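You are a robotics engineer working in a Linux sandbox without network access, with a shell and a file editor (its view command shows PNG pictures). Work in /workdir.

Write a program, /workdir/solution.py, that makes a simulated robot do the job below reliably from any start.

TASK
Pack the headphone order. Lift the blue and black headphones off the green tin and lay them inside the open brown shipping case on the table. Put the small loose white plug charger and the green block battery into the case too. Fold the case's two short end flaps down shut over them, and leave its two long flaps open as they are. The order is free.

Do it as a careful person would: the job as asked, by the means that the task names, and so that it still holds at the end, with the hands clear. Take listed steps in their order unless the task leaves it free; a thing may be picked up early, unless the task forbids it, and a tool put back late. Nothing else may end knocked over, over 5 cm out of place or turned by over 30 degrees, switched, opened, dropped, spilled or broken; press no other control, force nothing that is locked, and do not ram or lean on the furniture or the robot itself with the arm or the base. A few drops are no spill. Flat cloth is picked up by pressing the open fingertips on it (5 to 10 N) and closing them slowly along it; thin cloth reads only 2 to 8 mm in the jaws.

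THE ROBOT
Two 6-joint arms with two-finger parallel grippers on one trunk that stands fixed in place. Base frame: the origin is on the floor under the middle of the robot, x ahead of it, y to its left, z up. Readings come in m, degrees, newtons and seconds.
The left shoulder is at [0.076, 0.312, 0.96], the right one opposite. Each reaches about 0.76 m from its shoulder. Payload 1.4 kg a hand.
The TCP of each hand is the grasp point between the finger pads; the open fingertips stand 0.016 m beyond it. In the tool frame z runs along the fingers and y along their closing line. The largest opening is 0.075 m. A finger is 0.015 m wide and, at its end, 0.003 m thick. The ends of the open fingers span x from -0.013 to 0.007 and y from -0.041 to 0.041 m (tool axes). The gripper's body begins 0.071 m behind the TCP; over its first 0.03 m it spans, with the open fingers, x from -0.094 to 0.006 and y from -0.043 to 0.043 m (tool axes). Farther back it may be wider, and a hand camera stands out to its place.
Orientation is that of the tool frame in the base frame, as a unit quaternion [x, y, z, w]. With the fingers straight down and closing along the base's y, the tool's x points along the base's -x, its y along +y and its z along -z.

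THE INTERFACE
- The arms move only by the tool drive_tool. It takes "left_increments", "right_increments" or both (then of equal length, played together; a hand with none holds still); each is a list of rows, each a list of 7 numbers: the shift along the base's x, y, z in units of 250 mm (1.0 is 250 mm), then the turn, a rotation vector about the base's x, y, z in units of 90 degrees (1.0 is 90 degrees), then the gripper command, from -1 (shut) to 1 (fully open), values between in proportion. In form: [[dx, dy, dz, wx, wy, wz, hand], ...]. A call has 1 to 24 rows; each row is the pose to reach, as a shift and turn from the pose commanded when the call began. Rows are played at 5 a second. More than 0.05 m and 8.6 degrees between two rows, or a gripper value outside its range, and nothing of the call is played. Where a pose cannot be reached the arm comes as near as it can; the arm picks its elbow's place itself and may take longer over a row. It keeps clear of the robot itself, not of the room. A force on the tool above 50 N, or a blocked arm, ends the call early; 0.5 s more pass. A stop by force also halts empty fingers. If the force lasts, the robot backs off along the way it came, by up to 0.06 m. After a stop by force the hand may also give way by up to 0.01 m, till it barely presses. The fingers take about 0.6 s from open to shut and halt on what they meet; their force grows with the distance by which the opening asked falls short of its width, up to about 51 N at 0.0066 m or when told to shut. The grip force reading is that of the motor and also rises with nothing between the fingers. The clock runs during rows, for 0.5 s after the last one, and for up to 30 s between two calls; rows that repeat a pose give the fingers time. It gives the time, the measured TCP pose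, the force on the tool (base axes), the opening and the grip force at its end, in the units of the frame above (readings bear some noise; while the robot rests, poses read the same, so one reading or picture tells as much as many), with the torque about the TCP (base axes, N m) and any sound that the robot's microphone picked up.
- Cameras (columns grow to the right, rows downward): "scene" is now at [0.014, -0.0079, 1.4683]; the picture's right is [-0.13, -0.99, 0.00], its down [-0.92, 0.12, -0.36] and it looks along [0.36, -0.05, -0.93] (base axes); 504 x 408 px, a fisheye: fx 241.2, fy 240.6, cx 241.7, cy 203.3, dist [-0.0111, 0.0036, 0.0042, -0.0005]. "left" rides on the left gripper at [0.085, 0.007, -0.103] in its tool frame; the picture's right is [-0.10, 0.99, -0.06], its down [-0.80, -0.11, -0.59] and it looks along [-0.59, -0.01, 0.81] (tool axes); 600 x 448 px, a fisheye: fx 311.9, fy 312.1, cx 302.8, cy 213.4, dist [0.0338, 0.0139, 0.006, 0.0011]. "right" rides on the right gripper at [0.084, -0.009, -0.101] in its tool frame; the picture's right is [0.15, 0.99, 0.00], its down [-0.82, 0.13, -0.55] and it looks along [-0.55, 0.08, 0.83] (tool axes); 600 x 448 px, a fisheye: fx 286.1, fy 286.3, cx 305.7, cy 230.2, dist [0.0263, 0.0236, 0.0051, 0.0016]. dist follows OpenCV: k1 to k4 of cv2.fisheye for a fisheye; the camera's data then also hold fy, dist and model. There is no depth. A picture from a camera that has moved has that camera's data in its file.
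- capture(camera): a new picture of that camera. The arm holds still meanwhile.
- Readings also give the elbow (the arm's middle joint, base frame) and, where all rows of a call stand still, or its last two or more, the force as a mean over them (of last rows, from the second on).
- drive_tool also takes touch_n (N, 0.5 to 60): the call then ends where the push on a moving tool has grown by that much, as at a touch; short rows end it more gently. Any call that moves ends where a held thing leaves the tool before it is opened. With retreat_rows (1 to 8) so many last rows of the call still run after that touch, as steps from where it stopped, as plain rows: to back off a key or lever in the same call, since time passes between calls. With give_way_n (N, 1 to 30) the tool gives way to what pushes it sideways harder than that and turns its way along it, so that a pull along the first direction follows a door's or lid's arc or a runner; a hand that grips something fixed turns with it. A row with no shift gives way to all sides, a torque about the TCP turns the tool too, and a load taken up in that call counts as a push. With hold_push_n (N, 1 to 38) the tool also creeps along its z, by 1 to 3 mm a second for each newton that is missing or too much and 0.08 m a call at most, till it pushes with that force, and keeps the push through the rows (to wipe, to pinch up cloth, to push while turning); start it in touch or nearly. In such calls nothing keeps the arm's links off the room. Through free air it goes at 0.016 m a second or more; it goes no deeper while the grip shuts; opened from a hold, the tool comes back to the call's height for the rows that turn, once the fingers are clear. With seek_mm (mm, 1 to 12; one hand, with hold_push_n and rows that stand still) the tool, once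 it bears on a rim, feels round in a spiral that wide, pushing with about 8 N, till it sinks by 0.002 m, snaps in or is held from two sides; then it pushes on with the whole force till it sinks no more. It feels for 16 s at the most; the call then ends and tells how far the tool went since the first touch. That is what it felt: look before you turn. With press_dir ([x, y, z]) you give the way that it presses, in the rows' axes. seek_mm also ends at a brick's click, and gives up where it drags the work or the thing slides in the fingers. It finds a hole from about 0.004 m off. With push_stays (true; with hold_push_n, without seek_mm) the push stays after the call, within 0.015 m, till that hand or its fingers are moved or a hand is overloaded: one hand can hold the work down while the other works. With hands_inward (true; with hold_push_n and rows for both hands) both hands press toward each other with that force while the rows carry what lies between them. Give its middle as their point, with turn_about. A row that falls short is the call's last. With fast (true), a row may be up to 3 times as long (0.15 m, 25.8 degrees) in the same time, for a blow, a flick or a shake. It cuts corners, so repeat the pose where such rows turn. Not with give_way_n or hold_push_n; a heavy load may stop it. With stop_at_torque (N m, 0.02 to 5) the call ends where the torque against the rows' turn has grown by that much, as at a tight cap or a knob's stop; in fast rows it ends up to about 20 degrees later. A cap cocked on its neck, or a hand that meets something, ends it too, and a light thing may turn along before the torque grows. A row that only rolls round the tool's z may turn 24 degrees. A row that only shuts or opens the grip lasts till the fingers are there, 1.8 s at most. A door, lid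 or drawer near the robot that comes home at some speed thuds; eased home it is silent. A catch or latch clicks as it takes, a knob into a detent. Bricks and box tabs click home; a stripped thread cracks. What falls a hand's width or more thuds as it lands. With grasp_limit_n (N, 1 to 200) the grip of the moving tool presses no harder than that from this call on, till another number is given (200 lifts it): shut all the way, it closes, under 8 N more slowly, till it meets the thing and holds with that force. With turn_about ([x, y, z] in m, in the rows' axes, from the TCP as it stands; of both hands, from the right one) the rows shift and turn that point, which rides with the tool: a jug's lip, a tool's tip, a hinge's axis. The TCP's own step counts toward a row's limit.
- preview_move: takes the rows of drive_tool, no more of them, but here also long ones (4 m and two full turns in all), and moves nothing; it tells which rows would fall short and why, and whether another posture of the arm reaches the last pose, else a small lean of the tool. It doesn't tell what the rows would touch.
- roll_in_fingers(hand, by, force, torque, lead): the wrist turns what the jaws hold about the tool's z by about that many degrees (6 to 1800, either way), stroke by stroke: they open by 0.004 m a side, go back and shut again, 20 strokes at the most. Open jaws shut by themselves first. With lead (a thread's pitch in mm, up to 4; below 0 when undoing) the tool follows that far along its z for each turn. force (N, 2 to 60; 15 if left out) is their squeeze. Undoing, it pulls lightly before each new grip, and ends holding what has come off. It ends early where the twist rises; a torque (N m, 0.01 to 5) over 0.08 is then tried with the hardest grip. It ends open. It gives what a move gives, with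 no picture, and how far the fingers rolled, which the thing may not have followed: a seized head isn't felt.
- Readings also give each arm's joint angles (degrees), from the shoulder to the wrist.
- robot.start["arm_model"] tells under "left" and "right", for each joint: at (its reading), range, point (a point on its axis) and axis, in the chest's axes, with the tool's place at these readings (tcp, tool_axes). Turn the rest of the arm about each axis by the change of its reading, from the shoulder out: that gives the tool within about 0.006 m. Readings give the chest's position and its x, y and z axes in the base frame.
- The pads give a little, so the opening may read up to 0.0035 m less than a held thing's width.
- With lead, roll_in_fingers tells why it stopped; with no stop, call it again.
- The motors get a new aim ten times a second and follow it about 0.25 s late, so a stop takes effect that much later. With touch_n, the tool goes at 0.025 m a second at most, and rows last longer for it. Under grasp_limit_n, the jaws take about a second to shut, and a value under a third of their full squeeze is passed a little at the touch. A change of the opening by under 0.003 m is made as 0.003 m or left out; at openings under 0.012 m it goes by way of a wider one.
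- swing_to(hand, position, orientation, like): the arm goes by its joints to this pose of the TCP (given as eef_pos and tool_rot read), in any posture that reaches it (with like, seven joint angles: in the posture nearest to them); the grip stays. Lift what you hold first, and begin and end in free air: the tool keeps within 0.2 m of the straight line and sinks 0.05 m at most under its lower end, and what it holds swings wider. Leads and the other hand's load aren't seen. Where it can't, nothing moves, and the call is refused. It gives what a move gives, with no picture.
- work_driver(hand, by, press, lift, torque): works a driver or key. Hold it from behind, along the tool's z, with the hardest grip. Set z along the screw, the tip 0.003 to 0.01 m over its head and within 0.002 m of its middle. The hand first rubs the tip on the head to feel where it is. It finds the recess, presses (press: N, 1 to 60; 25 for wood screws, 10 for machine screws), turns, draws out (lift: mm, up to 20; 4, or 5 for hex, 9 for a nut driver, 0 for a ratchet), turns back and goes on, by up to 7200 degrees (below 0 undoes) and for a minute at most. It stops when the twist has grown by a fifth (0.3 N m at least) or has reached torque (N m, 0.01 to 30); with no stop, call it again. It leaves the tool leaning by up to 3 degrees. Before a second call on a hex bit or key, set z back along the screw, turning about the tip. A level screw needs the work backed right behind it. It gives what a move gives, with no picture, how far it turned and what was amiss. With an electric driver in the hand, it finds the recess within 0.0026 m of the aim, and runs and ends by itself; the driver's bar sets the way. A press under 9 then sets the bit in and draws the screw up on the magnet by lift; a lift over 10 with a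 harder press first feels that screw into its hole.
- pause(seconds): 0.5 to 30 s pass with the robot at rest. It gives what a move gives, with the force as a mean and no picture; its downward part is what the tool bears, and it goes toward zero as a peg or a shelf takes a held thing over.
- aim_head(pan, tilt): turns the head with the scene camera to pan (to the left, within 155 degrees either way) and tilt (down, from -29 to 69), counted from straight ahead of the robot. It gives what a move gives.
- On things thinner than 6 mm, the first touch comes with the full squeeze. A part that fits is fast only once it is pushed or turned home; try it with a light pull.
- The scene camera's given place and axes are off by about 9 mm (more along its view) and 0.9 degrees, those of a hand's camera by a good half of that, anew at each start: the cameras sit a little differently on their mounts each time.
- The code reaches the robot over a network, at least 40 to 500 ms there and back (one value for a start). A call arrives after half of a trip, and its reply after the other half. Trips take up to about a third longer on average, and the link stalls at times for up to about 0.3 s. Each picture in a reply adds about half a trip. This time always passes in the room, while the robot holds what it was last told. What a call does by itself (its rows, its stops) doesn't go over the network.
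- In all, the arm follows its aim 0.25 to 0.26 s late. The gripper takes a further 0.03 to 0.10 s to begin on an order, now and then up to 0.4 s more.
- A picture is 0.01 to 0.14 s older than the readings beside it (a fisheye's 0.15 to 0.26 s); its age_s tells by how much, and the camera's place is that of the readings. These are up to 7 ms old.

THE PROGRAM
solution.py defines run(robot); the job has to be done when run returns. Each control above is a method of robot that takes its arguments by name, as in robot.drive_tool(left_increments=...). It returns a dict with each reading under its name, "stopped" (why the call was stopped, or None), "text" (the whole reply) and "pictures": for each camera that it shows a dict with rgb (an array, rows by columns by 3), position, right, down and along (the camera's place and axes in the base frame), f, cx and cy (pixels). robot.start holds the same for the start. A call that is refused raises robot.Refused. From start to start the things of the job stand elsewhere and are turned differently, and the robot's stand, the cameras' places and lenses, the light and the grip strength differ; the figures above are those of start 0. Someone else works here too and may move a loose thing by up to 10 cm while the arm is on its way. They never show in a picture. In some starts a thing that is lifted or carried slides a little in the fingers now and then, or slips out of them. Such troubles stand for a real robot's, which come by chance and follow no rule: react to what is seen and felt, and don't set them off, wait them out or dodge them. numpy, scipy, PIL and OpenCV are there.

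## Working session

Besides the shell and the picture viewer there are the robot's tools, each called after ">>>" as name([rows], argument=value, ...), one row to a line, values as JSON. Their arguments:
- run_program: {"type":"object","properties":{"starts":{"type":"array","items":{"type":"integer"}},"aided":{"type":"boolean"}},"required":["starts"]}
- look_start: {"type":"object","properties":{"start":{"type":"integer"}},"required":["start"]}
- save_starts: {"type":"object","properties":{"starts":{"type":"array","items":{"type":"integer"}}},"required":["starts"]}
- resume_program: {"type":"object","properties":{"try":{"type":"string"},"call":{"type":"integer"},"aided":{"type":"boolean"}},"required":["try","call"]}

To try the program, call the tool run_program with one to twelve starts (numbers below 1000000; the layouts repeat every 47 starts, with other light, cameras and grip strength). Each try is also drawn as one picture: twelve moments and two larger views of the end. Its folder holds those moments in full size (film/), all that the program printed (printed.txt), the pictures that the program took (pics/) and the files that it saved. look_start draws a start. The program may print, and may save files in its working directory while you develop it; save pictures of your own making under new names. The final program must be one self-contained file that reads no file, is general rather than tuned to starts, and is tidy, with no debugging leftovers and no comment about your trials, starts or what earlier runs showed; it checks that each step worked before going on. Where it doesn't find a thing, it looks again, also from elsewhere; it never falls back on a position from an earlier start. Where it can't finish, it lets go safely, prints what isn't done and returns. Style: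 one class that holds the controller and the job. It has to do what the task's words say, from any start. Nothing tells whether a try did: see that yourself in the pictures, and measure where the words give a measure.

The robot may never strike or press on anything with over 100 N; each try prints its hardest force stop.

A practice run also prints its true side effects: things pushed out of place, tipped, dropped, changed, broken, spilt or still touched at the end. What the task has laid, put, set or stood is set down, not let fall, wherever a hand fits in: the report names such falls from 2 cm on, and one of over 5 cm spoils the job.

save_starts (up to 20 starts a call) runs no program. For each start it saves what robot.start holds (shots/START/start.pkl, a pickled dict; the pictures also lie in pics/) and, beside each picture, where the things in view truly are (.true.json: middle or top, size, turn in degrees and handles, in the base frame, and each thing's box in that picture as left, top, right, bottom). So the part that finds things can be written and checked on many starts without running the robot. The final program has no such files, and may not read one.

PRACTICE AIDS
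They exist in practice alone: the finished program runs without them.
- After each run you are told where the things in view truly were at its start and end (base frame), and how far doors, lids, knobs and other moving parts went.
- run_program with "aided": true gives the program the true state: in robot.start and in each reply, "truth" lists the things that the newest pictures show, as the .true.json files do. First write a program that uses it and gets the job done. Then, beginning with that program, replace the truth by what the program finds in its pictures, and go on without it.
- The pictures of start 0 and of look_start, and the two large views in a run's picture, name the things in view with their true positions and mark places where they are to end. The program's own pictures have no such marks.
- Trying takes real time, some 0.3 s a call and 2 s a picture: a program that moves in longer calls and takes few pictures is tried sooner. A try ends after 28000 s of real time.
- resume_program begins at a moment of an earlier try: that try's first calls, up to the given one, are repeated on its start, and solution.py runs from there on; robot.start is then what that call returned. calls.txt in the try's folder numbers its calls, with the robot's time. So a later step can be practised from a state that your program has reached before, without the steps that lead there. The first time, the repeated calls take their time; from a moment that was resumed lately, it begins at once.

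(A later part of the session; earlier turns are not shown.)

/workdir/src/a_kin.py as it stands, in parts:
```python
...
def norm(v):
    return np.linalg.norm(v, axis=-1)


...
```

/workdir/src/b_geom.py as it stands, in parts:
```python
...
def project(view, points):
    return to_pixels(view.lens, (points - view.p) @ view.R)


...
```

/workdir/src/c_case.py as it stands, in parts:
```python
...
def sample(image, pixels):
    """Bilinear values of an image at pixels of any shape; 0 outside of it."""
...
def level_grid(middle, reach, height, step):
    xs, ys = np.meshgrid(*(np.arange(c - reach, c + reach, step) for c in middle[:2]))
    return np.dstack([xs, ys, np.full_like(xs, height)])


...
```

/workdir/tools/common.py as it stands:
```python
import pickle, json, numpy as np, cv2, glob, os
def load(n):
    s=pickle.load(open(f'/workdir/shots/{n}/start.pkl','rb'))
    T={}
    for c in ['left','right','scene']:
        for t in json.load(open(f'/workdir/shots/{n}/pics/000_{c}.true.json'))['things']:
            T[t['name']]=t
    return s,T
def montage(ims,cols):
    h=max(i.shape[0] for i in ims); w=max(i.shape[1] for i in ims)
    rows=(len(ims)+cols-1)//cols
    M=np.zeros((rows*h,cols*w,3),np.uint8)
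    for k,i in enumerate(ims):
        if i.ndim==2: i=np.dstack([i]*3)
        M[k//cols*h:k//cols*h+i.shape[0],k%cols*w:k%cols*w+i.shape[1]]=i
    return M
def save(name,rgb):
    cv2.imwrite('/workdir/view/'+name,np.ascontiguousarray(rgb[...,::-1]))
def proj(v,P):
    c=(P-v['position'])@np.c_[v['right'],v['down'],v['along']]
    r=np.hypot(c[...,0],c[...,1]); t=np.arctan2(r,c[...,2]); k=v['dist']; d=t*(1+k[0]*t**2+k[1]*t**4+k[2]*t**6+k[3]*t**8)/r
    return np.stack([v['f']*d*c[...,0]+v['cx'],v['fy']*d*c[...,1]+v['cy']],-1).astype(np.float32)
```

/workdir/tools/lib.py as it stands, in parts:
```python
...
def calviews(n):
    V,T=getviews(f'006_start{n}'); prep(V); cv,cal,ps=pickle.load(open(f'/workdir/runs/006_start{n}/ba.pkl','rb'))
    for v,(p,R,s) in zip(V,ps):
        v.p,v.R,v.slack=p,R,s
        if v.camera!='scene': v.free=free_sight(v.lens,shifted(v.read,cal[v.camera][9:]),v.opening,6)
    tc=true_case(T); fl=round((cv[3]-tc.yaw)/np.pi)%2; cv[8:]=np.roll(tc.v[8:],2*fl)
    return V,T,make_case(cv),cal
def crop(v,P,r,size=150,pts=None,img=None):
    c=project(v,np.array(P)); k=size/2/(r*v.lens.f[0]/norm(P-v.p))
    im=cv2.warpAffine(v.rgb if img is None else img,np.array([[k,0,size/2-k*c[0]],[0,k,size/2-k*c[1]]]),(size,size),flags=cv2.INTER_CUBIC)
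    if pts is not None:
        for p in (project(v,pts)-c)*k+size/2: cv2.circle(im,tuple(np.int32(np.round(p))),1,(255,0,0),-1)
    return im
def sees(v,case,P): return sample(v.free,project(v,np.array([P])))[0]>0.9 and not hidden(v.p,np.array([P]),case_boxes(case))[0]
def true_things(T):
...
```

```bash
cd /workdir && cat src/k_control.py src/l_job.py
```

```text
# ---------------------------------------------------------------- the robot and the job
PARK = {"left": np.radians([75, -35, 85, 82, 0, 0]), "right": np.radians([-75, -35, 85, 82, 0, 0])}
FAST, STEADY, SLOW = 0.04, 0.022, 0.009


class Setback(Exception):
    """A step did not go as planned."""


class Packer:
    def __init__(self, robot):
        self.robot, self.state = robot, robot.start
        self.rng = np.random.default_rng(0)
        self.aim = {hand: self.read_pose(hand) for hand in HANDS}
        self.trim = {hand: np.zeros(3) for hand in HANDS}
        self.grip = dict.fromkeys(HANDS, FULL_OPENING)
        self.load = dict.fromkeys(HANDS)
        self.calibration = {"scene": np.zeros(6), "left": np.zeros(15), "right": np.zeros(15)}
        self.casts = {camera: [colour_cast(p["rgb"])] for camera, p in robot.start["pictures"].items()}
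        self.mounts = {hand: self.mount_of(hand, read_picture(robot.start["pictures"][hand])) for hand in HANDS}
        self.case, self.things, self.fixtures = None, {}, []

    # ------------------------------------------------------------ moving
    def read_pose(self, hand):
        return np.array(self.state[hand + "_eef_pos"]), Rotation.from_quat(self.state[hand + "_tool_rot"]).as_matrix()

    def opening(self, hand):
        return self.state[hand + "_opening"]

    def base(self, hand):
        return TURRET[hand] + self.calibration[hand][6:9]

    def posture(self, hand):
        return inverse(TURRET[hand], *self.read_pose(hand))[0] + self.calibration[hand][:6]

    def as_read(self, hand, postures):
        """The tool poses that the robot reads in these true postures."""
        return forward(TURRET[hand], postures - self.calibration[hand][:6])[:2]

    def play(self, hand, places, axes, **options):
        for first in range(0, len(places), 24):
            p, R = places[first:first + 24], axes[first:first + 24]
            shifts, turns = p - self.aim[hand][0], rotvec(R @ self.aim[hand][1].T)
            rows = np.c_[shifts / 0.25, turns / (np.pi / 2), np.full(len(p), 2 * self.grip[hand] / FULL_OPENING - 1)]
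            self.state = self.robot.drive_tool(**{hand + "_increments": rows.tolist()}, **options)
            self.aim[hand] = p[-1], R[-1]
            if self.state["stopped"] or norm(self.read_pose(hand)[0] - p[-1]) > 0.035:
                self.aim[hand], self.trim[hand] = self.read_pose(hand), np.zeros(3)
                raise Setback(f"the {hand} arm stopped short: {self.state['stopped']}")

    def follow(self, hand, postures, speed):
        """Moves through postures, by at most speed metres a row."""
        corners = np.vstack([self.posture(hand), postures])
        path = np.vstack([joint_steps(a, b, 0.002) for a, b in zip(corners, corners[1:])])
        p, R = self.as_read(hand, path)
        turns = norm(rotvec(R[1:] @ np.swapaxes(R[:-1], 1, 2))) / min(5 * speed, 0.115)
        rows = np.r_[0, np.cumsum(np.maximum(norm(np.diff(p, axis=0)) / speed, turns))]
        marks = np.r_[min(0.4, rows[-1]), np.linspace(0, rows[-1], int(rows[-1]) + 2)[1:]]
        chosen = np.minimum(np.searchsorted(rows, marks), len(path) - 1)
        self.play(hand, p[chosen] + self.trim[hand], R[chosen])

    def settle(self, hand, posture):
        """Takes up what the soft joints have left of the way to a posture in free air."""
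        p, R = self.as_read(hand, posture[None])
        for _ in range(2):
            error = p[0] - self.read_pose(hand)[0]
            if norm(error) < 0.0025:
                break
            self.trim[hand] = np.clip(self.trim[hand] + 0.8 * error, -0.015, 0.015)
            self.play(hand, p + self.trim[hand], R)

    def set_grip(self, hand, opening, force=30):
        self.grip[hand] = opening
        p, R = self.aim[hand]
        self.play(hand, np.array([p] * 3), np.array([R] * 3), grasp_limit_n=force)

    def obstacles(self, without=None):
        """Boxes round the trunk and round what is known to stand on the table, but for the case."""
        return TRUNK + self.fixtures + [b for name, t in self.things.items() if name != without for b in t.boxes]

    def airspace(self):
        return self.obstacles() + case_boxes(self.case) + [table_box(self.case.table + 0.06)]

    def travel(self, hand, goal):
        """Moves through free air, high over the table."""
        way = plan_path(self.base(hand), self.posture(hand), goal, self.opening(hand), self.airspace(), self.load[hand])
        if way is None:
            raise Setback(f"there is no free way for the {hand} arm")
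        self.follow(hand, way[1:], FAST if self.load[hand] is None else STEADY)

    def way_out(self, hand, posture, opening, load=None, without=None):
        boxes = self.obstacles(without) + case_boxes(self.case) + [table_box(self.case.table)]
        tcp = forward(self.base(hand), posture)[0]
        height = self.case.rim + 0.03 if within(self.case, tcp) else self.case.table + 0.10
        return withdraw(self.base(hand), posture, opening, boxes, load, height)

    def back_off(self, hand):
        if clearance(self.base(hand), self.posture(hand), self.opening(hand), self.airspace(), self.load[hand]) < 0.025:
            self.follow(hand, self.way_out(hand, self.posture(hand), self.opening(hand), self.load[hand])[0], SLOW)

    def park(self, hand):
        if np.abs(self.posture(hand) - PARK[hand]).max() > 0.2:
            self.back_off(hand)
            self.travel(hand, PARK[hand])

    def use(self, hand):
        """Gets the other arm out of this one's way."""
        self.park(HANDS[hand == "left"])

    def rise(self, hand):
        """Lifts a hand straight up, tilting it as far as its reach asks for, and parks it."""
        p, R = self.read_pose(hand)
        tilts = turn(np.outer(np.linspace(0, 1.3, 100), heading(self.posture(hand)[0] - np.pi / 2))) @ R
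        way = []
        for height in np.arange(p[2] + 0.015, 1.15, 0.015):
            q, room = inverse(TURRET[hand], np.r_[p[:2], height], tilts)
            way.append(q[np.argmax(np.minimum(room, 0))])
        self.follow(hand, way + [PARK[hand]], STEADY)

    # ------------------------------------------------------------ seeing
    def mount_of(self, hand, view):
        p, R = self.read_pose(hand)
        return Rec(lens=view.lens, p=(view.p - p) @ R, R=R.T @ view.R)

    def photograph(self, camera):
        self.state = self.robot.pause(seconds=0.5)
        view = read_picture(self.robot.capture(camera=camera)["pictures"][camera])
        self.casts[camera].append(colour_cast(view.rgb))
        casts = np.array(self.casts[camera])
        warmth = casts[:, 0] - casts[:, 2]
        develop(view, np.median(casts[warmth < warmth.min() + 0.12], 0))
        view.camera, view.slack = camera, np.zeros(6)
        if camera == "scene":
            view.read, view.free = Rec(p=view.p, R=view.R), free_sight(view.lens)
        else:
            view.read, view.q = self.mounts[camera], inverse(TURRET[camera], *self.read_pose(camera))[0]
            view.free = free_sight(view.lens, shifted(view.read, self.calibration[camera][9:]), self.opening(camera), 10)
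        return place_view(view, self.calibration)

    def overview(self, pan=0, tilt=52):
        self.state = self.robot.aim_head(pan=pan, tilt=tilt)
        return self.photograph("scene")

    def viewpoints(self, hand, target):
        """Postures in free air that have a target in the hand camera's picture, and the camera's poses."""
        base, mount = self.base(hand), self.mounts[hand]
        q = np.radians(self.rng.uniform([-35, -35, 25, -20, -45, -110], [35, 80, 150, 84, 45, 110], (30000, 6)))
        q[:, 0] += np.arctan2(*(target - base)[1::-1])
        p, R, _ = forward(base, q)
        eye, axes = p + R @ mount.p, R @ mount.R
        aimed = (unit(target - eye) * (axes @ unit([0, -0.15, 1]))).sum(1) > np.cos(0.3)
        near = norm((p - base)[:, :2]) < max(norm((target - base)[:2]) + 0.03, 0.4)
        index = np.flatnonzero(aimed & near & (p[:, 1] * np.sign(base[1]) > -0.2))
        index = index[clearance(base, q[index], FULL_OPENING, self.airspace()) > 0.04]
        return q[index], eye[index], axes[index]

    def look_at(self, hand, target, distance, past=(), unlike=()):
        """A hand's picture of a target, from about a distance, past some boxes and unlike some views."""
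        self.use(hand)
        q, eye, _ = self.viewpoints(hand, target)
        if not len(q):
            raise Setback(f"the {hand} hand's camera cannot be aimed there")
        cost = 10 * np.abs(norm(target - eye) - distance) + 2 * unit(target - eye)[:, 2]
        cost += 3 * hidden(eye[:, None], target + CORNERS * [0.035, 0.035, 0.005], past).mean(1)
        for view in unlike:
            cost += 1.5 * np.exp(-(norm(unit(target - eye) - unit(target - view.p)) / 0.4) ** 2)
        self.travel(hand, q[cost.argmin()])
        return self.photograph(hand)

    def survey(self):
        """Finds the case and the table's height, and calibrates the arms and cameras on them."""
        for pan, tilt in ((0, 52), (20, 45), (-20, 45), (0, 62)):
            scene = self.overview(pan, tilt)
            case, quality = search_case(scene)
            if quality > 0.6:
                break
        else:
            raise Setback("the case is not to be seen")
        self.case = case_at_height(case, scene.p, 0.85)
        scene.match = match_case(scene, case, 3)
        views, tips = [scene], {}
        for hand in HANDS:
            for distance in (0.55, 0.42, 0.35):
                view = self.look_at(hand, self.case.foot + 0.06 * UP, distance, unlike=views[-1:])
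                pictures = [self.robot.start["pictures"][hand]["rgb"]] + [v.rgb for v in views + [view] if v.camera == hand]
                tips[hand] = view.read, find_fingertips(view.read, pictures)
                cases = [case_at_height(case, scene.p, z) for z in (0.70, 0.76, 0.82)] if len(views) == 1 else [self.case]
                placed = [(place_by_case(view, c, 0.03, 0.07), c) for c in cases]
                best, self.case = max(placed, key=lambda o: agreement(match_case(*o, 3)) - norm(o[0].p - view.p))
                view.match = match_case(best, self.case, 3)
                views.append(view)
                self.case, self.calibration = adjust(views, [], tips, self.case, self.calibration)
                self.case = scan_flaps(views, self.case, -15)
                for seen in views:
                    seen.match = match_case(seen, self.case, 3)
        prints = [table_print(view, self.case) for view in views]
        links = [(a, b, *match_print(a, b, prints[i], prints[k]))
                 for i, a in enumerate(views) for k, b in enumerate(views[:i])]
        for _ in range(2):
            self.case, self.calibration = adjust(views, links, tips, self.case, self.calibration)
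        return views

    def check_case(self):
        """Brings the case's place and its flaps' angles up to date, with both arms out of the picture."""
        for hand in HANDS:
            self.park(hand)
        scene = self.overview()
        case, quality = fit_case([scene], self.case, [0.05, 0.05, 0, 0.2, 0, 0, 0, 0, 0.2, 0, 0.2, 0], (14, 8, 8, 5, 3, 3))
        if quality < 0.7:
            case, quality = max((case, quality), search_case(scene, self.case), key=lambda found: found[1])
        if quality < 0.5:
            raise Setback("the case is not to be seen")
        self.case = scan_flaps([scene], case)
        return scene

    # ------------------------------------------------------------ packing
    def best_transfer(self, name, case, kept_free=()):
        thing, plans = self.things[name], [Rec(cost=np.inf, taken=np.inf)]
        boxes = case_boxes(case) + [b for b in self.obstacles(name) if not any(b is f for f in self.fixtures)]
        for hand in HANDS:
            for grip in thing.grips:
                for across in (grip.across, grip.across + np.pi):
                    plans.append(plan_transfer(self.base(hand), thing, grip, across, case, boxes,
                                               self.fixtures + [table_box(case.table)], list(kept_free)))
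                    plans[-1].hand = hand
        return min(plans, key=lambda plan: plan.cost)

    def enter(self, hand, way):
        """Goes in along a way out, from its end in free air."""
        self.follow(hand, way[:2:-1], SLOW)
        self.settle(hand, way[3])
        self.follow(hand, way[2::-1], SLOW)

    def take(self, name, plan):
        hand = plan.hand
        self.use(hand)
        self.set_grip(hand, plan.wide)
        way, _ = self.way_out(hand, plan.take, plan.wide)
        self.travel(hand, way[-1])
        self.photograph(hand)
        self.enter(hand, way)
        self.settle(hand, plan.take)
        self.photograph(hand)
        self.set_grip(hand, 0.0, 45 if name == "headphones" else 25)
        if self.opening(hand) < 0.5 * plan.width:
            raise Setback(f"the fingers missed the {name}")
        self.load[hand] = plan.load
        del self.things[name]
        self.follow(hand, self.way_out(hand, plan.take, plan.width, plan.load)[0], SLOW)
        self.photograph(hand)

    def lay(self, name, plan):
        hand = plan.hand
        way, _ = self.way_out(hand, plan.lay, plan.width, plan.load)
        self.travel(hand, way[-1])
        self.photograph("scene")
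        self.enter(hand, way)
        self.photograph(hand)
        self.set_grip(hand, plan.narrow)
        self.load[hand], self.things[name] = None, plan.laid
        self.back_off(hand)

    # ------------------------------------------------------------ the case and its flaps
    def surroundings(self):
        return self.obstacles() + [table_box(self.case.table + 0.03)]

    def best_tow(self, goal):
        plans = [Rec(cost=np.inf)]
        for hand in HANDS:
            for index in (0, 2):
                if self.case.flaps[index].angle > -0.5:
                    plans.append(plan_tow(self.base(hand), self.case, index, goal, self.surroundings()))
                    plans[-1].hand, plans[-1].index = hand, index
        return min(plans, key=lambda plan: plan.cost)

    def tow(self, goal):
        """Takes the case by a short flap and slides it to a goal."""
        plan = self.best_tow(goal)
        if plan.cost > 3:
            raise Setback("no hand can slide the case")
        hand = plan.hand
        self.use(hand)
        self.set_grip(hand, TOW_OPENING)
        way, _ = self.way_out(hand, plan.way[0], TOW_OPENING)
        self.travel(hand, way[-1])
        self.enter(hand, way)
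        self.set_grip(hand, 0.0, 25)
        self.follow(hand, plan.way, SLOW)
        self.case = with_flap(case_track(self.case, goal, 2)[1], plan.index, plan.angle)
        self.set_grip(hand, TOW_OPENING)
        self.check_case()

    def best_push(self, case, index):
        boxes = self.surroundings() + case_boxes(case, index)
        return min((first_push(self.base(hand), case, index, boxes)[1], hand) for hand in HANDS)

    def fold(self, index):
        """One stroke of the shut fingers, which pushes a flap as far as they can follow it."""
        _, hand = self.best_push(self.case, index)
        stroke = plan_stroke(self.base(hand), self.case, index, self.surroundings() + case_boxes(self.case, index))
        count = np.argmax(np.r_[stroke.costs, np.inf] > 3)
        if count < 3:
            raise Setback("a flap is out of reach")
        self.use(hand)
        self.set_grip(hand, 0.0, 10)
        way, _ = self.way_out(hand, stroke.way[0], 0.0)
        self.travel(hand, way[-1])
        self.enter(hand, way)
        self.follow(hand, stroke.way[:count], SLOW)
        self.case = with_flap(self.case, index, stroke.angles[count - 1])
        self.check_case()
```

```bash
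cd /workdir && cat src/dev.py src/probe3.py tools/lib.py tools/t_fit.py
```

```text
import pickle, time, traceback
np.set_printoptions(precision=3,suppress=True,linewidth=200,legacy='1.25')
def true_case(T):
    c=T['empty shipping case']; L,W,H=c['size']; yaw=np.radians(c['yaw']); ang=np.radians([40,45,40,45.]); ys=[]
    for k,t in T.items():
        if 'flap' in k:
            o=np.cross(t['axis'],UP); a=np.arctan2(o[1],o[0]); i=int(round((a-yaw)/(np.pi/2))); ang[i%4]=np.radians(t['now']); ys.append(a-i*np.pi/2)
    return make_case([*c['centre'][:2],c['foot_top_z'][0],np.mean(ys+[yaw]),L-0.004,W-0.004,H,0.49*W,*ang])
def true_things(T):
    o={}
    if 'headphones' in T:
        t=T['headphones']; s=t['size'][1]/0.168; o['headphones']=make_headphones([*t['centre'][:2],t['centre'][2]-0.0325*s,np.radians(t['yaw']+90),s])
    if 'plug charger' in T:
        t=T['plug charger']; L,W,H=t['size']; y=np.radians(t['yaw']); c=np.array(t['centre'])-heading(y)*0.15*L
        o['charger']=make_block('charger',[*c[:2],t['foot_top_z'][0],y,0.7*L,W,H])
    if 'block battery' in T:
        t=T['block battery']; o['battery']=make_block('battery',[*t['centre'][:2],t['foot_top_z'][0],np.radians(t['yaw']),*t['size']])
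    return o
class Spy:
    """Wraps the robot: logs calls and keeps the truth."""
    def __init__(s,robot):
        s.r=robot; s.start=robot.start; s.Refused=robot.Refused; s.T={}; s.log=open('log.txt','w'); s.n=0; s.note(robot.start)
    def say(s,*a): print(*a,file=s.log,flush=True)
    def note(s,r):
        t=r.get('truth')
        if t:
            for x in (t['things'] if isinstance(t,dict) else t): s.T[x['name']]=x
    def __getattr__(s,name):
        def call(**kw):
            r=getattr(s.r,name)(**kw); s.n+=1; s.note(r)
            if name=='drive_tool':
                h='left' if 'left_increments' in kw else 'right'
                extra=[l for l in r['text'].split('\n') if not l.startswith(('left_','right_','chest','head pan','t:')) and 'allow a turn' not in l]
                s.say('   #%d'%s.n,h,len(kw[h+'_increments']),'t',r['t'],r[h+'_eef_pos'],'F',r[h+'_contact_force'],'open',r[h+'_opening'],r[h+'_grasp_force'],r['stopped'] or '',extra or '')
            elif name=='capture': s.say('   #%d'%s.n,'capture',kw['camera'])
            return r
        return call
def brief(x):
    if isinstance(x,Rec): return '{'+' '.join(f'{k}={brief(getattr(x,k))}' for k in ('name','hand','index','cost','taken','u','v','quality','camera') if hasattr(x,k))+'}'
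    if isinstance(x,np.ndarray): return str(x) if x.size<=40 and x.ndim==1 else f'<{x.shape}>'
    if isinstance(x,float): return '%.3f'%x
    if isinstance(x,(list,tuple)): return '('+', '.join(brief(y) for y in x)+')' if len(x)<5 else f'<{len(x)}>'
    return str(x)
def traced(cls,skip=('read_pose','opening','base','posture','as_read','play','obstacles','airspace','mount_of','surroundings','viewpoints','follow','use','park')):
    def wrap(name,f):
        def g(self,*a,**k):
            say=self.robot.say; t0=time.process_time(); say('>',name,*map(brief,a))
            try: r=f(self,*a,**k)
            except Setback as e: say('!',name,e); raise
            if name=='photograph':
                self.robot.views.append({k:v for k,v in vars(r).items() if k in('lens','rgb','p','R','camera','read','q')}|{'free':r.free.astype(np.uint8),'cast':np.log((r.rgb[0,0]+4.0)/r.colour[0,0]),'case':self.case and self.case.v,'n':self.robot.n,'T':dict(self.robot.T),'cal':dict(self.calibration)})
            elif r is not None: say('<',name,brief(r),'%.1fs'%(time.process_time()-t0))
            return r
        return g
    for name,f in list(vars(cls).items()):
        if callable(f) and not name.startswith('_') and name not in skip: setattr(cls,name,wrap(name,f))
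def case_error(case,tc):
    d=case.v-tc.v; fl=round(d[3]/np.pi)%2; d[3]=(d[3]+np.pi/2)%np.pi-np.pi/2; d[8:]=np.roll(case.v[8:],2*fl)-tc.v[8:]
    return (d[:3]*1000).round(),np.degrees(d[3]).round(1),(d[4:8]*1000).round(),np.degrees(d[8:]).round()
def run(robot):
    r=Spy(robot); r.views=[]; traced(Packer); s=Packer(r)
    try:
        for h in HANDS: s.rise(h)
        s.survey(); print('case',*case_error(s.case,true_case(r.T)))
        s.things=true_things(r.T); s.fixtures=[tin_box(s.things['headphones'])]
        ph=s.best_transfer('headphones',s.case)
        for k in list(s.things)[::-1]:
            p=s.best_transfer(k,s.case,ph.laid.boxes if k!='headphones' else [])
            if p.cost>6: print('skip',k); continue
            s.take(k,p); r.say(r.T['headphones']); s.lay(k,p); s.check_case(); print(k,p.laid.v,true_things(r.T)[k].v)
        far=max((0,2),key=lambda i:s.case.flaps[i].hinge[0]); home=s.case.v[:4]
        goal=np.r_[s.case.foot-0.07*s.case.flaps[far].out,s.case.yaw-0.38]
        s.tow(goal); print('tow',s.case.v[:4]-goal,*case_error(s.case,true_case(r.T)))
        for i in (far,2-far):
            for _ in range(3):
                s.fold(i); print('fold',np.degrees(s.case.v[8:]),*case_error(s.case,true_case(r.T)))
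                if s.case.flaps[i].angle<-1.45: break
    except Exception: print(traceback.format_exc())
    pickle.dump(r.views,open('views.pkl','wb'))
import sys,os,time; sys.path.insert(0,'/workdir/tools')
os.environ['OPENBLAS_NUM_THREADS']='1'
from common import *
for f in sorted(glob.glob('/workdir/src/[a-j]_*.py'))+['/workdir/src/probe_base.py']:
    exec(compile(open(f).read(),f,'exec'))
np.set_printoptions(precision=3,suppress=True,linewidth=200,legacy='1.25')
def getviews(run):
    V,T=pickle.load(open(f'/workdir/runs/{run}/views.pkl','rb')); out=[]
    for v in V:
        w=read_picture(v); w.camera=v['cam']; w.tag=v['tag']; w.st=v['st']
        if w.camera!='scene':
            w.tcp=np.array(w.st[w.camera+'_eef_pos']); w.tool=Rotation.from_quat(w.st[w.camera+'_tool_rot']).as_matrix()
            w.opening=w.st[w.camera+'_opening']
        out.append(w)
    return out,T
def prep(V):
    for cam in set(v.camera for v in V):
        vs=[v for v in V if v.camera==cam]; cs=np.array([colour_cast(v.rgb) for v in vs]); w=cs[:,0]-cs[:,2]
        cast=np.median(cs[w<w.min()+0.12],0)
        for v in vs:
            develop(v,cast); v.slack=np.zeros(6); v.read=Rec(lens=v.lens,p=v.p,R=v.R)
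            if cam=='scene': v.free=free_sight(v.lens)
            else:
                v.mount=Rec(lens=v.lens,p=v.tool.T@(v.p-v.tcp),R=v.tool.T@v.R); v.free=free_sight(v.lens,v.mount,v.opening,14); v.read=v.mount; v.q=inverse(TURRET[cam],v.tcp,v.tool)[0]
def draw(v,case=None,m=None,k=1):
    im=(v.rgb*(0.6+0.4*v.free[...,None])).astype(np.uint8)
    if k!=1: im=cv2.resize(im,None,fx=k,fy=k,interpolation=cv2.INTER_CUBIC)
    if case is not None:
        i,px,t,n,o,_=visible_edges(v,case)
        for p,oo in zip(px,o): cv2.circle(im,tuple(np.int32(np.round((p+.5)*k-.5))),1,(255,0,0) if oo else (0,0,255),-1)
    if m is not None:
        for p in m.pixels: cv2.circle(im,tuple(np.int32(np.round((p+.5)*k-.5))),1,(0,255,0),-1)
    return im
def calviews(n):
    V,T=getviews(f'006_start{n}'); prep(V); cv,cal,ps=pickle.load(open(f'/workdir/runs/006_start{n}/ba.pkl','rb'))
    for v,(p,R,s) in zip(V,ps):
        v.p,v.R,v.slack=p,R,s
        if v.camera!='scene': v.free=free_sight(v.lens,shifted(v.read,cal[v.camera][9:]),v.opening,6)
    tc=true_case(T); fl=round((cv[3]-tc.yaw)/np.pi)%2; cv[8:]=np.roll(tc.v[8:],2*fl)
    return V,T,make_case(cv),cal
def crop(v,P,r,size=150,pts=None,img=None):
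    c=project(v,np.array(P)); k=size/2/(r*v.lens.f[0]/norm(P-v.p))
    im=cv2.warpAffine(v.rgb if img is None else img,np.array([[k,0,size/2-k*c[0]],[0,k,size/2-k*c[1]]]),(size,size),flags=cv2.INTER_CUBIC)
    if pts is not None:
        for p in (project(v,pts)-c)*k+size/2: cv2.circle(im,tuple(np.int32(np.round(p))),1,(255,0,0),-1)
    return im
def sees(v,case,P): return sample(v.free,project(v,np.array([P])))[0]>0.9 and not hidden(v.p,np.array([P]),case_boxes(case))[0]
def true_things(T):
    o={}
    if 'headphones' in T:
        t=T['headphones']; s=t['size'][1]/0.168; o['headphones']=make_headphones([*t['centre'][:2],t['centre'][2]-0.0325*s,np.radians(t['yaw']+90),s])
    if 'plug charger' in T:
        t=T['plug charger']; L,W,H=t['size']; y=np.radians(t['yaw']); c=np.array(t['centre'])-heading(y)*0.15*L
        o['charger']=make_block('charger',[*c[:2],t['foot_top_z'][0],y,0.7*L,W,H])
    if 'block battery' in T:
        t=T['block battery']; o['battery']=make_block('battery',[*t['centre'][:2],t['foot_top_z'][0],np.radians(t['yaw']),*t['size']])
    return o

def runviews(run):
    out=[]
    for d in pickle.load(open(f'/workdir/runs/{run}/views.pkl','rb')):
        v=Rec(**d); v.free=v.free.astype(np.float32); develop(v,v.cast); v.slack=np.zeros(6); out.append(v)
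        if v.case is not None: v.case=make_case(v.case)
    return out
from lib import *
ims=[]; rng=np.random.default_rng(0)
def err(a,b,m=2*np.pi): d=a.v-b.v; return '%s %4d %s q%.2f'%((1000*d[:3]).round(),np.degrees((d[3]+m/2)%m-m/2),(a.v[4]/b.v[4]).round(2),a.quality)
for n in range(12):
    V,T,case,cal=calviews(n); th=true_things(T); t=th['headphones']; vs=[v for v in V if v.tag=='headphones']; o=f'{n:2d} '; t0=time.time()
    for w in (vs[:1],vs[:2],vs[2:]):
        f=fit_headphones(w,case,t.middle+rng.uniform(-.04,.04,3)*[1,1,0],0.07); o+=err(f,t)+' | '
        P,A,C=headphone_patches(); u=f.v[None]; P=placed(u,P)[0]+f.v[:3]; A=placed(u,A)[0]; v=w[-1]; c=colour_classes(v)
        ims.append(crop(v,t.middle,0.13,240,P[((v.p-P)*A).sum(1)>0],img=np.uint8(np.dstack([c[...,1]*128,c[...,1]*128+c[...,2]*100,c[...,0]*255]))))
    t=th['battery']; vs=[v for v in V if v.tag=='block battery']
    for w in (vs[:1],vs[:2]):
        o+=err(fit_by_colour('battery',BLOCKS['battery'][0],w,case,t.middle+rng.uniform(-.01,.01,3),0.025),t,np.pi)+' | '
    print(o,[round(fit_by_colour('battery',s,w,case,t.middle,0.025).quality,2) for s in BLOCKS['battery'][1:]],'%.1fs'%(time.time()-t0),flush=True)
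save('a.png',montage(ims,6))
```

```bash
cd /workdir && cat tools/common.py src/probe_base.py src/probe2.py; ls runs/007_start0 runs/007_start0/film runs/006_start0 shots/0 shots/0/pics; cat shots/0/pics/*scene.true.json | head -c 5000
```

```text
import pickle, json, numpy as np, cv2, glob, os
def load(n):
    s=pickle.load(open(f'/workdir/shots/{n}/start.pkl','rb'))
    T={}
    for c in ['left','right','scene']:
        for t in json.load(open(f'/workdir/shots/{n}/pics/000_{c}.true.json'))['things']:
            T[t['name']]=t
    return s,T
def montage(ims,cols):
    h=max(i.shape[0] for i in ims); w=max(i.shape[1] for i in ims)
    rows=(len(ims)+cols-1)//cols
    M=np.zeros((rows*h,cols*w,3),np.uint8)
    for k,i in enumerate(ims):
        if i.ndim==2: i=np.dstack([i]*3)
        M[k//cols*h:k//cols*h+i.shape[0],k%cols*w:k%cols*w+i.shape[1]]=i
    return M
def save(name,rgb):
    cv2.imwrite('/workdir/view/'+name,np.ascontiguousarray(rgb[...,::-1]))
def proj(v,P):
    c=(P-v['position'])@np.c_[v['right'],v['down'],v['along']]
    r=np.hypot(c[...,0],c[...,1]); t=np.arctan2(r,c[...,2]); k=v['dist']; d=t*(1+k[0]*t**2+k[1]*t**4+k[2]*t**6+k[3]*t**8)/r
    return np.stack([v['f']*d*c[...,0]+v['cx'],v['fy']*d*c[...,1]+v['cy']],-1).astype(np.float32)

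import pickle
def frame(z,x):
    z=unit(z); x=np.array(x,float); x=unit(x-z*(x@z)); return np.c_[x,np.cross(z,x),z]
class P:
    def __init__(s,robot):
        s.r=robot; s.st=robot.start; s.g={'left':1,'right':1}; s.log=open('log.txt','w'); s.views=[]
        s.cmd={h:s.pose(h) for h in HANDS}; s.T={}; s.note(robot.start)
    def note(s,r):
        t=r.get('truth')
        if t:
            for x in (t['things'] if isinstance(t,dict) else t): s.T[x['name']]=x
    def say(s,*a): print(*a,file=s.log,flush=True)
    def pose(s,h): return np.array(s.st[h+'_eef_pos']),Rotation.from_quat(s.st[h+'_tool_rot']).as_matrix()
    def q(s,h): return inverse(h,*s.cmd[h])[0]
    def play(s,h,ps,Rs,**kw):
        for i in range(0,len(ps),24):
            p0,R0=s.cmd[h]
            rows=[[*((p-p0)/0.25),*(rotvec(R@R0.T)/(np.pi/2)),s.g[h]] for p,R in zip(ps[i:i+24],Rs[i:i+24])]
            s.st=s.r.drive_tool(**{h+'_increments':np.array(rows).tolist()},**kw)
            s.cmd[h]=(ps[i:i+24][-1],Rs[i:i+24][-1])
            extra=[l for l in s.st['text'].split('\n') if not l.startswith(('left_','right_','chest','head','t:')) and 'allow a turn' not in l]
            p,R=s.pose(h)
            s.say(h,s.st['t'],'at',p,'err',np.round(1000*(p-s.cmd[h][0]),1),np.degrees(rotvec(R@s.cmd[h][1].T)).round(1),'F',s.st[h+'_contact_force'],s.st[h+'_opening'],s.st['stopped'],extra)
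            if s.st['stopped']: s.cmd[h]=s.pose(h); return False
        return True
    def line(s,h,p,R=None,step=0.03,**kw):
        p0,R0=s.cmd[h]; R=R0 if R is None else R; p=np.array(p,float); w=rotvec(R@R0.T)
        n=int(max(norm(p-p0)/step,norm(w)/0.13))+1; t=np.arange(1,n+1)[:,None]/n
        return s.play(h,p0+t*(p-p0),turn(t*w)@R0,**kw)
    def joint(s,h,q):
        q0=s.q(h)
        for n in range(1,200):
            ps,Rs,_=forward(h,q0+np.linspace(0,1,n+1)[:,None]*(q-q0))
            if norm(np.diff(ps,axis=0)).max()<0.04 and norm(rotvec(Rs[1:]@Rs[:-1].transpose(0,2,1))).max()<0.135: break
        return s.play(h,ps[1:],Rs[1:])
    def cap(s,c,tag=''):
        r=s.r.capture(camera=c); s.note(r); v=dict(r['pictures'][c]); v['cam']=c; v['tag']=tag; v['truth']=r.get('truth'); v['st']={k:x for k,x in s.st.items() if k not in('pictures','truth','arm_model')}; s.views.append(v); return v
    def dump(s): pickle.dump((s.views,s.T),open('views.pkl','wb'))
def true_case(T):
    c=T['empty shipping case']; L,W,H=c['size']; yaw=np.radians(c['yaw']); ang=np.radians([40,45,40,45.]); ys=[]
    for k,t in T.items():
        if 'flap' in k:
            o=np.cross(t['axis'],UP); a=np.arctan2(o[1],o[0]); i=int(round((a-yaw)/(np.pi/2))); ang[i%4]=np.radians(t['now']); ys.append(a-i*np.pi/2)
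    return make_case([*c['centre'][:2],c['foot_top_z'][0],np.mean(ys+[yaw]),L-0.004,W-0.004,H,0.49*W,*ang])
def run(robot):
    s=P(robot); rng=np.random.default_rng(int(1e4*robot.start['pictures']['scene']['f']))
    mount={}
    for h in HANDS:
        v=read_picture(robot.start['pictures'][h]); p,R=s.pose(h); mount[h]=(R.T@(v.p-p),R.T@v.R,v.lens)
    park={h:np.radians([sg*75,-35,85,82,0,0]) for h,sg in zip(HANDS,(1,-1))}
    for h in HANDS:
        p,R=s.cmd[h]; q=s.q(h); side=heading(q[0]+np.pi/2); ps=[];Rs=[]; t=0
        for z in np.arange(p[2]+0.015,1.15,0.015):
            pp=np.r_[p[:2],z]
            while t<1.2 and inverse(h,pp,turn(-side*t)@R)[1]<0: t+=0.01
            ps.append(pp); Rs.append(turn(-side*t)@R)
        try: s.play(h,ps,Rs)
        except robot.Refused:
            for a,b in zip(ps,Rs): s.line(h,a,b)
        s.joint(h,park[h])
    s.st=robot.aim_head(pan=0,tilt=52); s.cap('scene','first')
    s.st=robot.aim_head(pan=20,tilt=40); s.cap('scene','second')
    def boxes(): 
        c=true_case(s.T); return case_boxes(c)+[table_box(c.table+0.05)]+TRUNK+([(np.array(t['centre']),yaw_matrix(np.radians(t['yaw'])),np.array(t['size'])/2) for k,t in s.T.items() if k=='headphones'])
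    def go(h,q):
        w=plan_path(h,s.q(h),q,0.075,boxes())
        if w is None: s.say('no path'); return False
        for x in w[1:]: s.joint(h,x)
        return True
    def look(h,target,dist,tag,off=0.35):
        n=20000; d=target-TURRET[h]; a=np.arctan2(d[1],d[0])
        q=rng.uniform(np.radians([-30,-30,30,-20,-40,-110]),np.radians([30,80,140,84,40,110]),(n,6)); q[:,0]+=a
        p,R,_=forward(h,q); e=p+R@mount[h][0]; ray=target-e; c=np.einsum('ni,nij->nj',ray,R@mount[h][1])
        ang=np.arccos(unit(c)@unit([0,-0.2,1]))
        ok=(ang<off)&(norm((p-TURRET[h])[:,:2])<norm(d[:2])+0.03)&(p[:,1]*(1 if h=='left' else -1)>-0.2); q,e,ray=q[ok],e[ok],ray[ok]
        ok=(clearance(h,q,0.075,boxes())>0.035)
        if tag!='case': ok&=~hidden(e,target,case_boxes(true_case(s.T)))
        q,ray=q[ok],ray[ok]
        if not len(q): s.say('no view',tag); return
        cost=np.abs(norm(ray)-dist)*10+unit(ray)[:,2]*2
        if go(h,q[np.argmin(cost)]):
            s.st=robot.pause(seconds=0.5); s.cap(h,tag)
    for h in HANDS:
        c=true_case(s.T)
        for d in (0.55,0.45,0.35): look(h,c.foot+0.08*UP,d,'case')
        for k in ['headphones','block battery','plug charger']:
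            if k in s.T and (s.T[k]['centre'][1]>0.02)==(h=='left'):
                for d in (0.4,0.3,0.2): look(h,np.array(s.T[k]['centre']),d,k)
        go(h,park[h])
    s.dump()
runs/006_start0:
ba.pkl
calls.txt
film
film.png
log.txt
pics
printed.txt
solution.py
views.pkl

runs/007_start0:
calls.txt
film
film.png
log.txt
pics
printed.txt
solution.py
views.pkl

runs/007_start0/film:
00_0s.png
01_32s.png
02_60s.png
03_90s.png
04_116s.png
05_145s.png
06_165s.png
07_206s.png
08_250s.png
09_286s.png
10_325s.png
11_374s.png

shots/0:
pics
start.pkl

shots/0/pics:
000_left.json
000_left.png
000_left.true.json
000_right.json
000_right.png
000_right.true.json
000_scene.json
000_scene.png
000_scene.true.json
{"time_s": 0.0, "things": [{"name": "headphones", "centre": [0.554, 0.327, 0.797], "size": [0.151, 0.168, 0.067], "yaw": -75.0, "tilt": 1, "foot_top_z": [0.762, 0.832], "handles": [[0.629, 0.348, 0.778]], "box": [113, 124, 158, 168]}, {"name": "case", "top": [0.593, 0.051, 0.719], "size": [0.275, 0.22], "yaw": -8.0}, {"name": "plug charger", "centre": [0.513, -0.238, 0.725], "size": [0.058, 0.034, 0.023], "yaw": 0.0, "tilt": 0, "foot_top_z": [0.714, 0.737], "box": [282, 139, 293, 153]}, {"name": "empty shipping case", "centre": [0.593, 0.051, 0.765], "size": [0.283, 0.228, 0.103], "yaw": -8.0, "tilt": 0, "foot_top_z": [0.714, 0.816], "box": [167, 92, 238, 169]}, {"name": "block battery", "centre": [0.507, -0.188, 0.736], "size": [0.025, 0.016, 0.045], "yaw": 132.0, "tilt": 0, "foot_top_z": [0.714, 0.759], "box": [270, 139, 279, 151]}, {"name": "empty shipping case right flap", "centre": [0.778, 0.025, 0.847], "handles": [[0.82, 0.019, 0.875]], "moves": "turns", "axis": [0.14, 0.99, 0.0], "pivot": [0.731, 0.031, 0.817], "now": 57.2, "shut_open": [-90.0, 60.0], "box": [182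, 66, 237, 95]}, {"name": "empty shipping case left flap", "centre": [0.438, 0.073, 0.87], "handles": [[0.422, 0.075, 0.918]], "moves": "turns", "axis": [-0.14, -0.99, 0.0], "pivot": [0.455, 0.07, 0.817], "now": 18.1, "shut_open": [-90.0, 60.0], "box": [158, 139, 234, 154]}, {"name": "empty shipping case front flap", "centre": [0.572, -0.099, 0.86], "handles": [[0.567, -0.134, 0.896]], "moves": "turns", "axis": [0.99, -0.14, 0.0], "pivot": [0.578, -0.06, 0.821], "now": 45.1, "shut_open": [-90.0, 60.0], "box": [235, 78, 264, 151]}, {"name": "biscuit tin lid", "centre": [0.554, 0.327, 0.758], "size": [0.129, 0.129, 0.013], "yaw": -75.0, "tilt": 0, "foot_top_z": [0.751, 0.764], "box": [118, 132, 156, 168]}]}
```

View /workdir/start0/pics/000_scene.png

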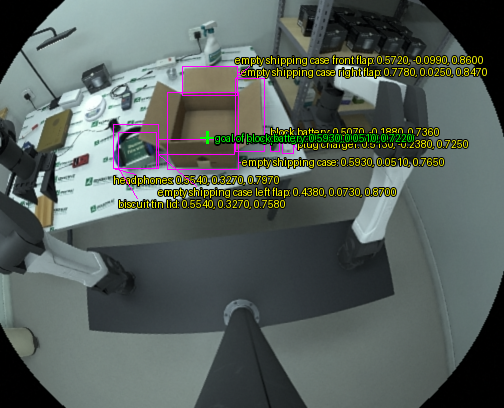

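```bash
cd /workdir && cat > tools/t_show.py <<'E'
from lib import *
ims=[]
for n in range(12):
    V,T,case,cal=calviews(n); t=true_things(T)['charger']
    print(n,t.v,[ (v.tag[:4],v.camera[0],round(norm(v.p-t.middle),2),int(sees(v,case,t.middle))) for v in V if v.camera!='left'])
    vs=[V[0]]+[v for v in V if v.tag=='plug charger']
    for v in vs[:4]: ims.append(crop(v,t.middle,0.08,190))
    for k in range(4-len(vs)): ims.append(np.zeros((190,190,3),np.uint8))
save('a.png',montage(ims,8))
E
cd tools && python t_show.py
```

```text
0 [ 0.504 -0.238  0.714  0.     0.041  0.034  0.023] [('firs', 's', 0.92, 1), ('seco', 's', 0.95, 1), ('case', 'r', 0.58, 0), ('case', 'r', 0.52, 1), ('case', 'r', 0.37, 0), ('bloc', 'r', 0.42, 1), ('bloc', 'r', 0.31, 1), ('bloc', 'r', 0.27, 1), ('plug', 'r', 0.4, 1), ('plug', 'r', 0.29, 1), ('plug', 'r', 0.23, 1)]
1 [ 0.368 -0.257  0.816 -1.728  0.044  0.037  0.027] [('firs', 's', 0.78, 1), ('seco', 's', 0.81, 1), ('case', 'r', 0.52, 1), ('case', 'r', 0.49, 1), ('case', 'r', 0.43, 1), ('bloc', 'r', 0.41, 0), ('bloc', 'r', 0.34, 1), ('bloc', 'r', 0.24, 1), ('plug', 'r', 0.39, 1), ('plug', 'r', 0.29, 0), ('plug', 'r', 0.23, 1)]
2 [ 0.593 -0.197  0.705 -2.688  0.043  0.036  0.024] [('firs', 's', 0.96, 1), ('seco', 's', 0.98, 1), ('case', 'r', 0.66, 1), ('case', 'r', 0.5, 1), ('case', 'r', 0.4, 1), ('bloc', 'r', 0.43, 1), ('bloc', 'r', 0.36, 1), ('bloc', 'r', 0.31, 0), ('plug', 'r', 0.38, 1), ('plug', 'r', 0.33, 1), ('plug', 'r', 0.24, 1)]
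3 [ 0.456 -0.182  0.796 -2.566  0.045  0.038  0.025] [('firs', 's', 0.83, 0), ('seco', 's', 0.85, 0), ('case', 'r', 0.54, 1), ('case', 'r', 0.5, 0), ('case', 'r', 0.42, 0), ('bloc', 'r', 0.41, 1), ('bloc', 'r', 0.35, 1), ('bloc', 'r', 0.31, 1), ('plug', 'r', 0.4, 1), ('plug', 'r', 0.29, 1), ('plug', 'r', 0.23, 1)]
4 [ 0.658 -0.235  0.735 -1.379  0.04   0.033  0.025] [('firs', 's', 0.98, 0), ('seco', 's', 1.0, 0), ('case', 'r', 0.62, 0), ('case', 'r', 0.51, 0), ('case', 'r', 0.48, 0), ('bloc', 'r', 0.41, 1), ('bloc', 'r', 0.38, 1), ('bloc', 'r', 0.29, 0), ('plug', 'r', 0.38, 1), ('plug', 'r', 0.28, 1), ('plug', 'r', 0.29, 1)]
5 [ 0.545 -0.515  0.81  -2.583  0.047  0.039  0.026] [('firs', 's', 1.0, 1), ('seco', 's', 1.02, 1), ('case', 'r', 0.68, 0), ('case', 'r', 0.58, 0), ('case', 'r', 0.54, 0), ('bloc', 'r', 0.43, 1), ('bloc', 'r', 0.33, 1), ('bloc', 'r', 0.27, 0), ('plug', 'r', 0.4, 1), ('plug', 'r', 0.3, 1), ('plug', 'r', 0.25, 1)]
6 [ 0.47  -0.182  0.741  2.95   0.042  0.035  0.025] [('firs', 's', 0.89, 1), ('seco', 's', 0.9, 1), ('case', 'r', 0.57, 1), ('case', 'r', 0.44, 1), ('case', 'r', 0.4, 0), ('bloc', 'r', 0.41, 0), ('bloc', 'r', 0.32, 0), ('bloc', 'r', 0.23, 0), ('plug', 'r', 0.4, 1), ('plug', 'r', 0.3, 1), ('plug', 'r', 0.26, 1)]
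7 [ 0.374 -0.261  0.71  -0.087  0.038  0.032  0.023] [('firs', 's', 0.88, 1), ('seco', 's', 0.9, 1), ('case', 'r', 0.56, 1), ('case', 'r', 0.51, 0), ('case', 'r', 0.46, 0), ('bloc', 'r', 0.42, 1), ('bloc', 'r', 0.3, 1), ('bloc', 'r', 0.28, 0), ('plug', 'r', 0.41, 1), ('plug', 'r', 0.29, 1), ('plug', 'r', 0.23, 1)]
8 [ 0.677 -0.253  0.716 -0.646  0.041  0.033  0.024] [('firs', 's', 1.03, 1), ('seco', 's', 1.05, 1), ('case', 'r', 0.63, 1), ('case', 'r', 0.56, 0), ('case', 'r', 0.44, 0), ('bloc', 'r', 0.41, 1), ('bloc', 'r', 0.34, 1), ('bloc', 'r', 0.27, 1), ('plug', 'r', 0.38, 1), ('plug', 'r', 0.31, 1), ('plug', 'r', 0.31, 1)]
9 [ 0.689 -0.104  0.824 -2.845  0.046  0.038  0.024] [('firs', 's', 0.94, 1), ('seco', 's', 0.95, 1), ('case', 'r', 0.55, 0), ('case', 'r', 0.61, 0), ('case', 'r', 0.55, 0), ('bloc', 'r', 0.53, 0), ('bloc', 'r', 0.45, 1), ('bloc', 'r', 0.39, 1), ('plug', 'r', 0.41, 1), ('plug', 'r', 0.3, 1), ('plug', 'r', 0.24, 1)]
10 [ 0.606 -0.287  0.797  2.827  0.043  0.035  0.027] [('firs', 's', 0.93, 1), ('seco', 's', 0.95, 1), ('case', 'r', 0.61, 0), ('case', 'r', 0.56, 0), ('case', 'r', 0.48, 0), ('bloc', 'r', 0.45, 1), ('bloc', 'r', 0.36, 1), ('bloc', 'r', 0.29, 1), ('plug', 'r', 0.41, 1), ('plug', 'r', 0.3, 1), ('plug', 'r', 0.31, 1)]
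11 [ 0.411 -0.284  0.705  0.105  0.042  0.035  0.023] [('firs', 's', 0.89, 1), ('seco', 's', 0.92, 1), ('case', 'r', 0.59, 0), ('case', 'r', 0.55, 1), ('case', 'r', 0.45, 1), ('bloc', 'r', 0.43, 1), ('bloc', 'r', 0.32, 0), ('bloc', 'r', 0.25, 1), ('plug', 'r', 0.4, 1), ('plug', 'r', 0.29, 1), ('plug', 'r', 0.23, 1)]
```

View /workdir/view/a.png

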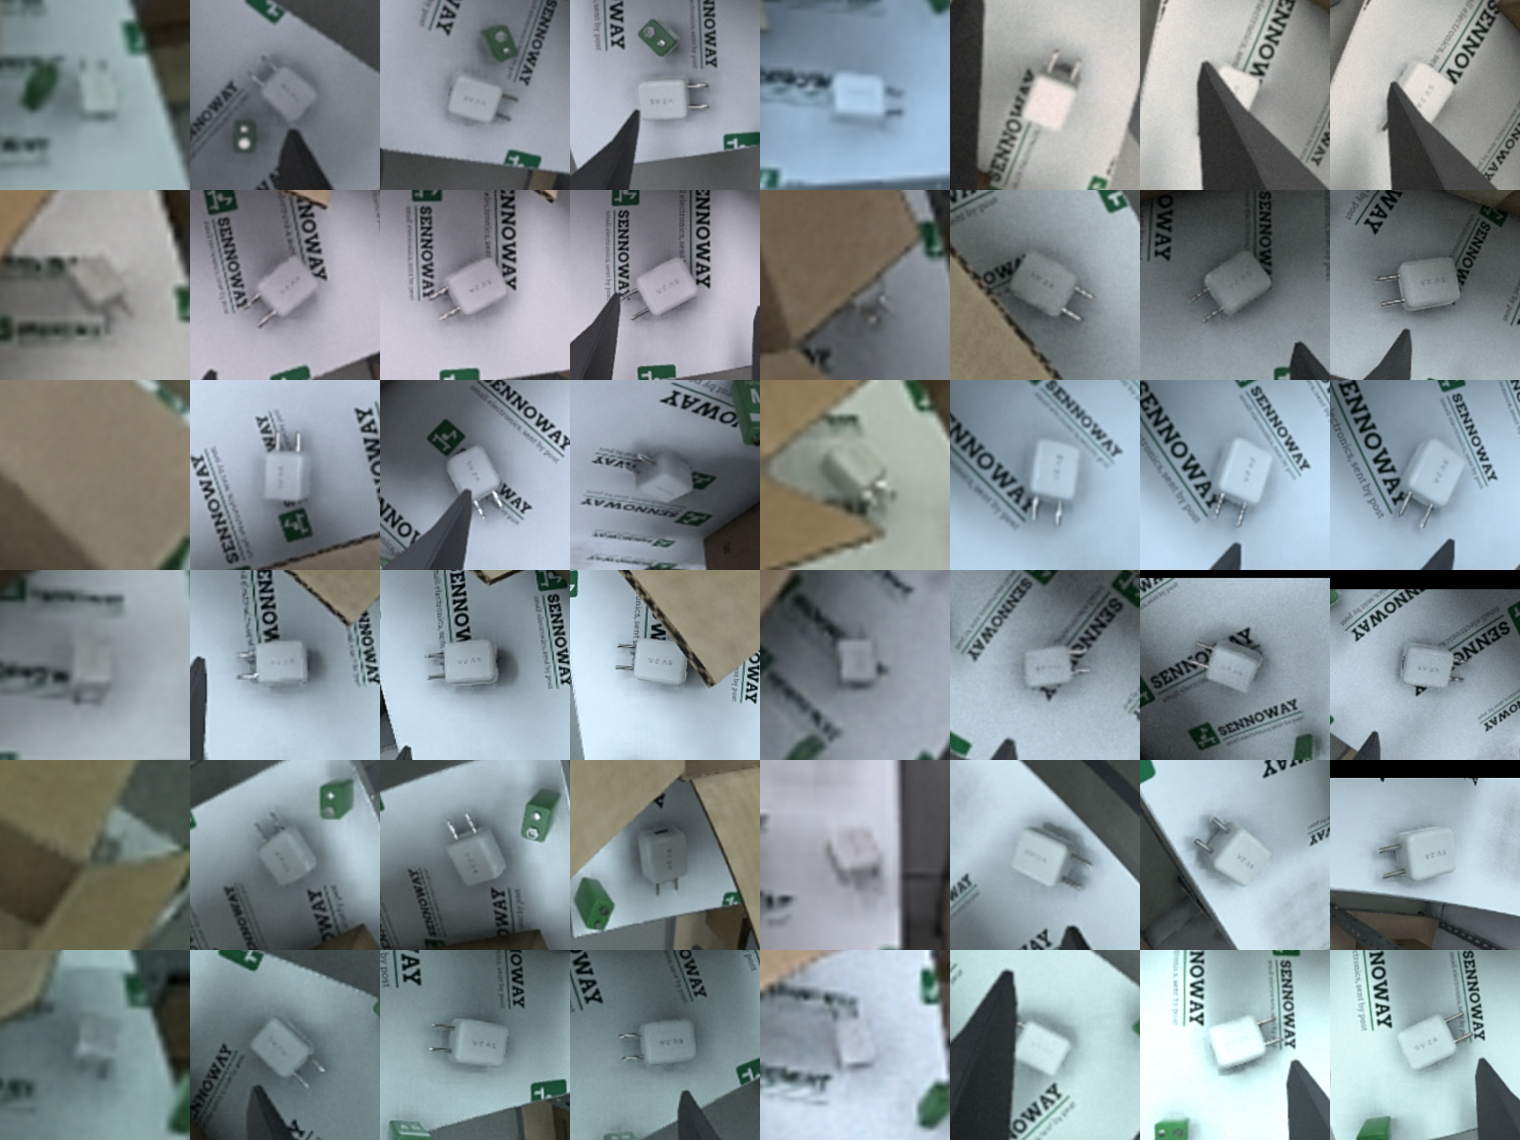

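```bash
cd /workdir && cat > tools/t_show.py <<'E'
from lib import *
ims=[]
for n in range(12):
    V,T,case,cal=calviews(n); t=true_things(T)['charger']
    vs=[v for v in V if v.tag=='plug charger']
    v=vs[0]
    g=level_grid(t.middle,0.12,case.table+0.025,0.001); px=project(v,g)
    w=cv2.GaussianBlur(sample(v.red-v.blue,px),(0,0),3); l=cv2.GaussianBlur(sample(np.log(v.grey),px),(0,0),1.2)
    gy,gx=np.gradient(l); m=np.hypot(gx,gy)+0.012
    ims+= [sample(v.rgb,px),np.uint8(np.clip(128+(w-np.median(w))*1200,0,255)),np.uint8(128+127*np.dstack([gx/m,gy/m,0*gx]))]
save('a.png',montage(ims,6))
E
cd tools && python t_show.py
```

```text
(no output)
```

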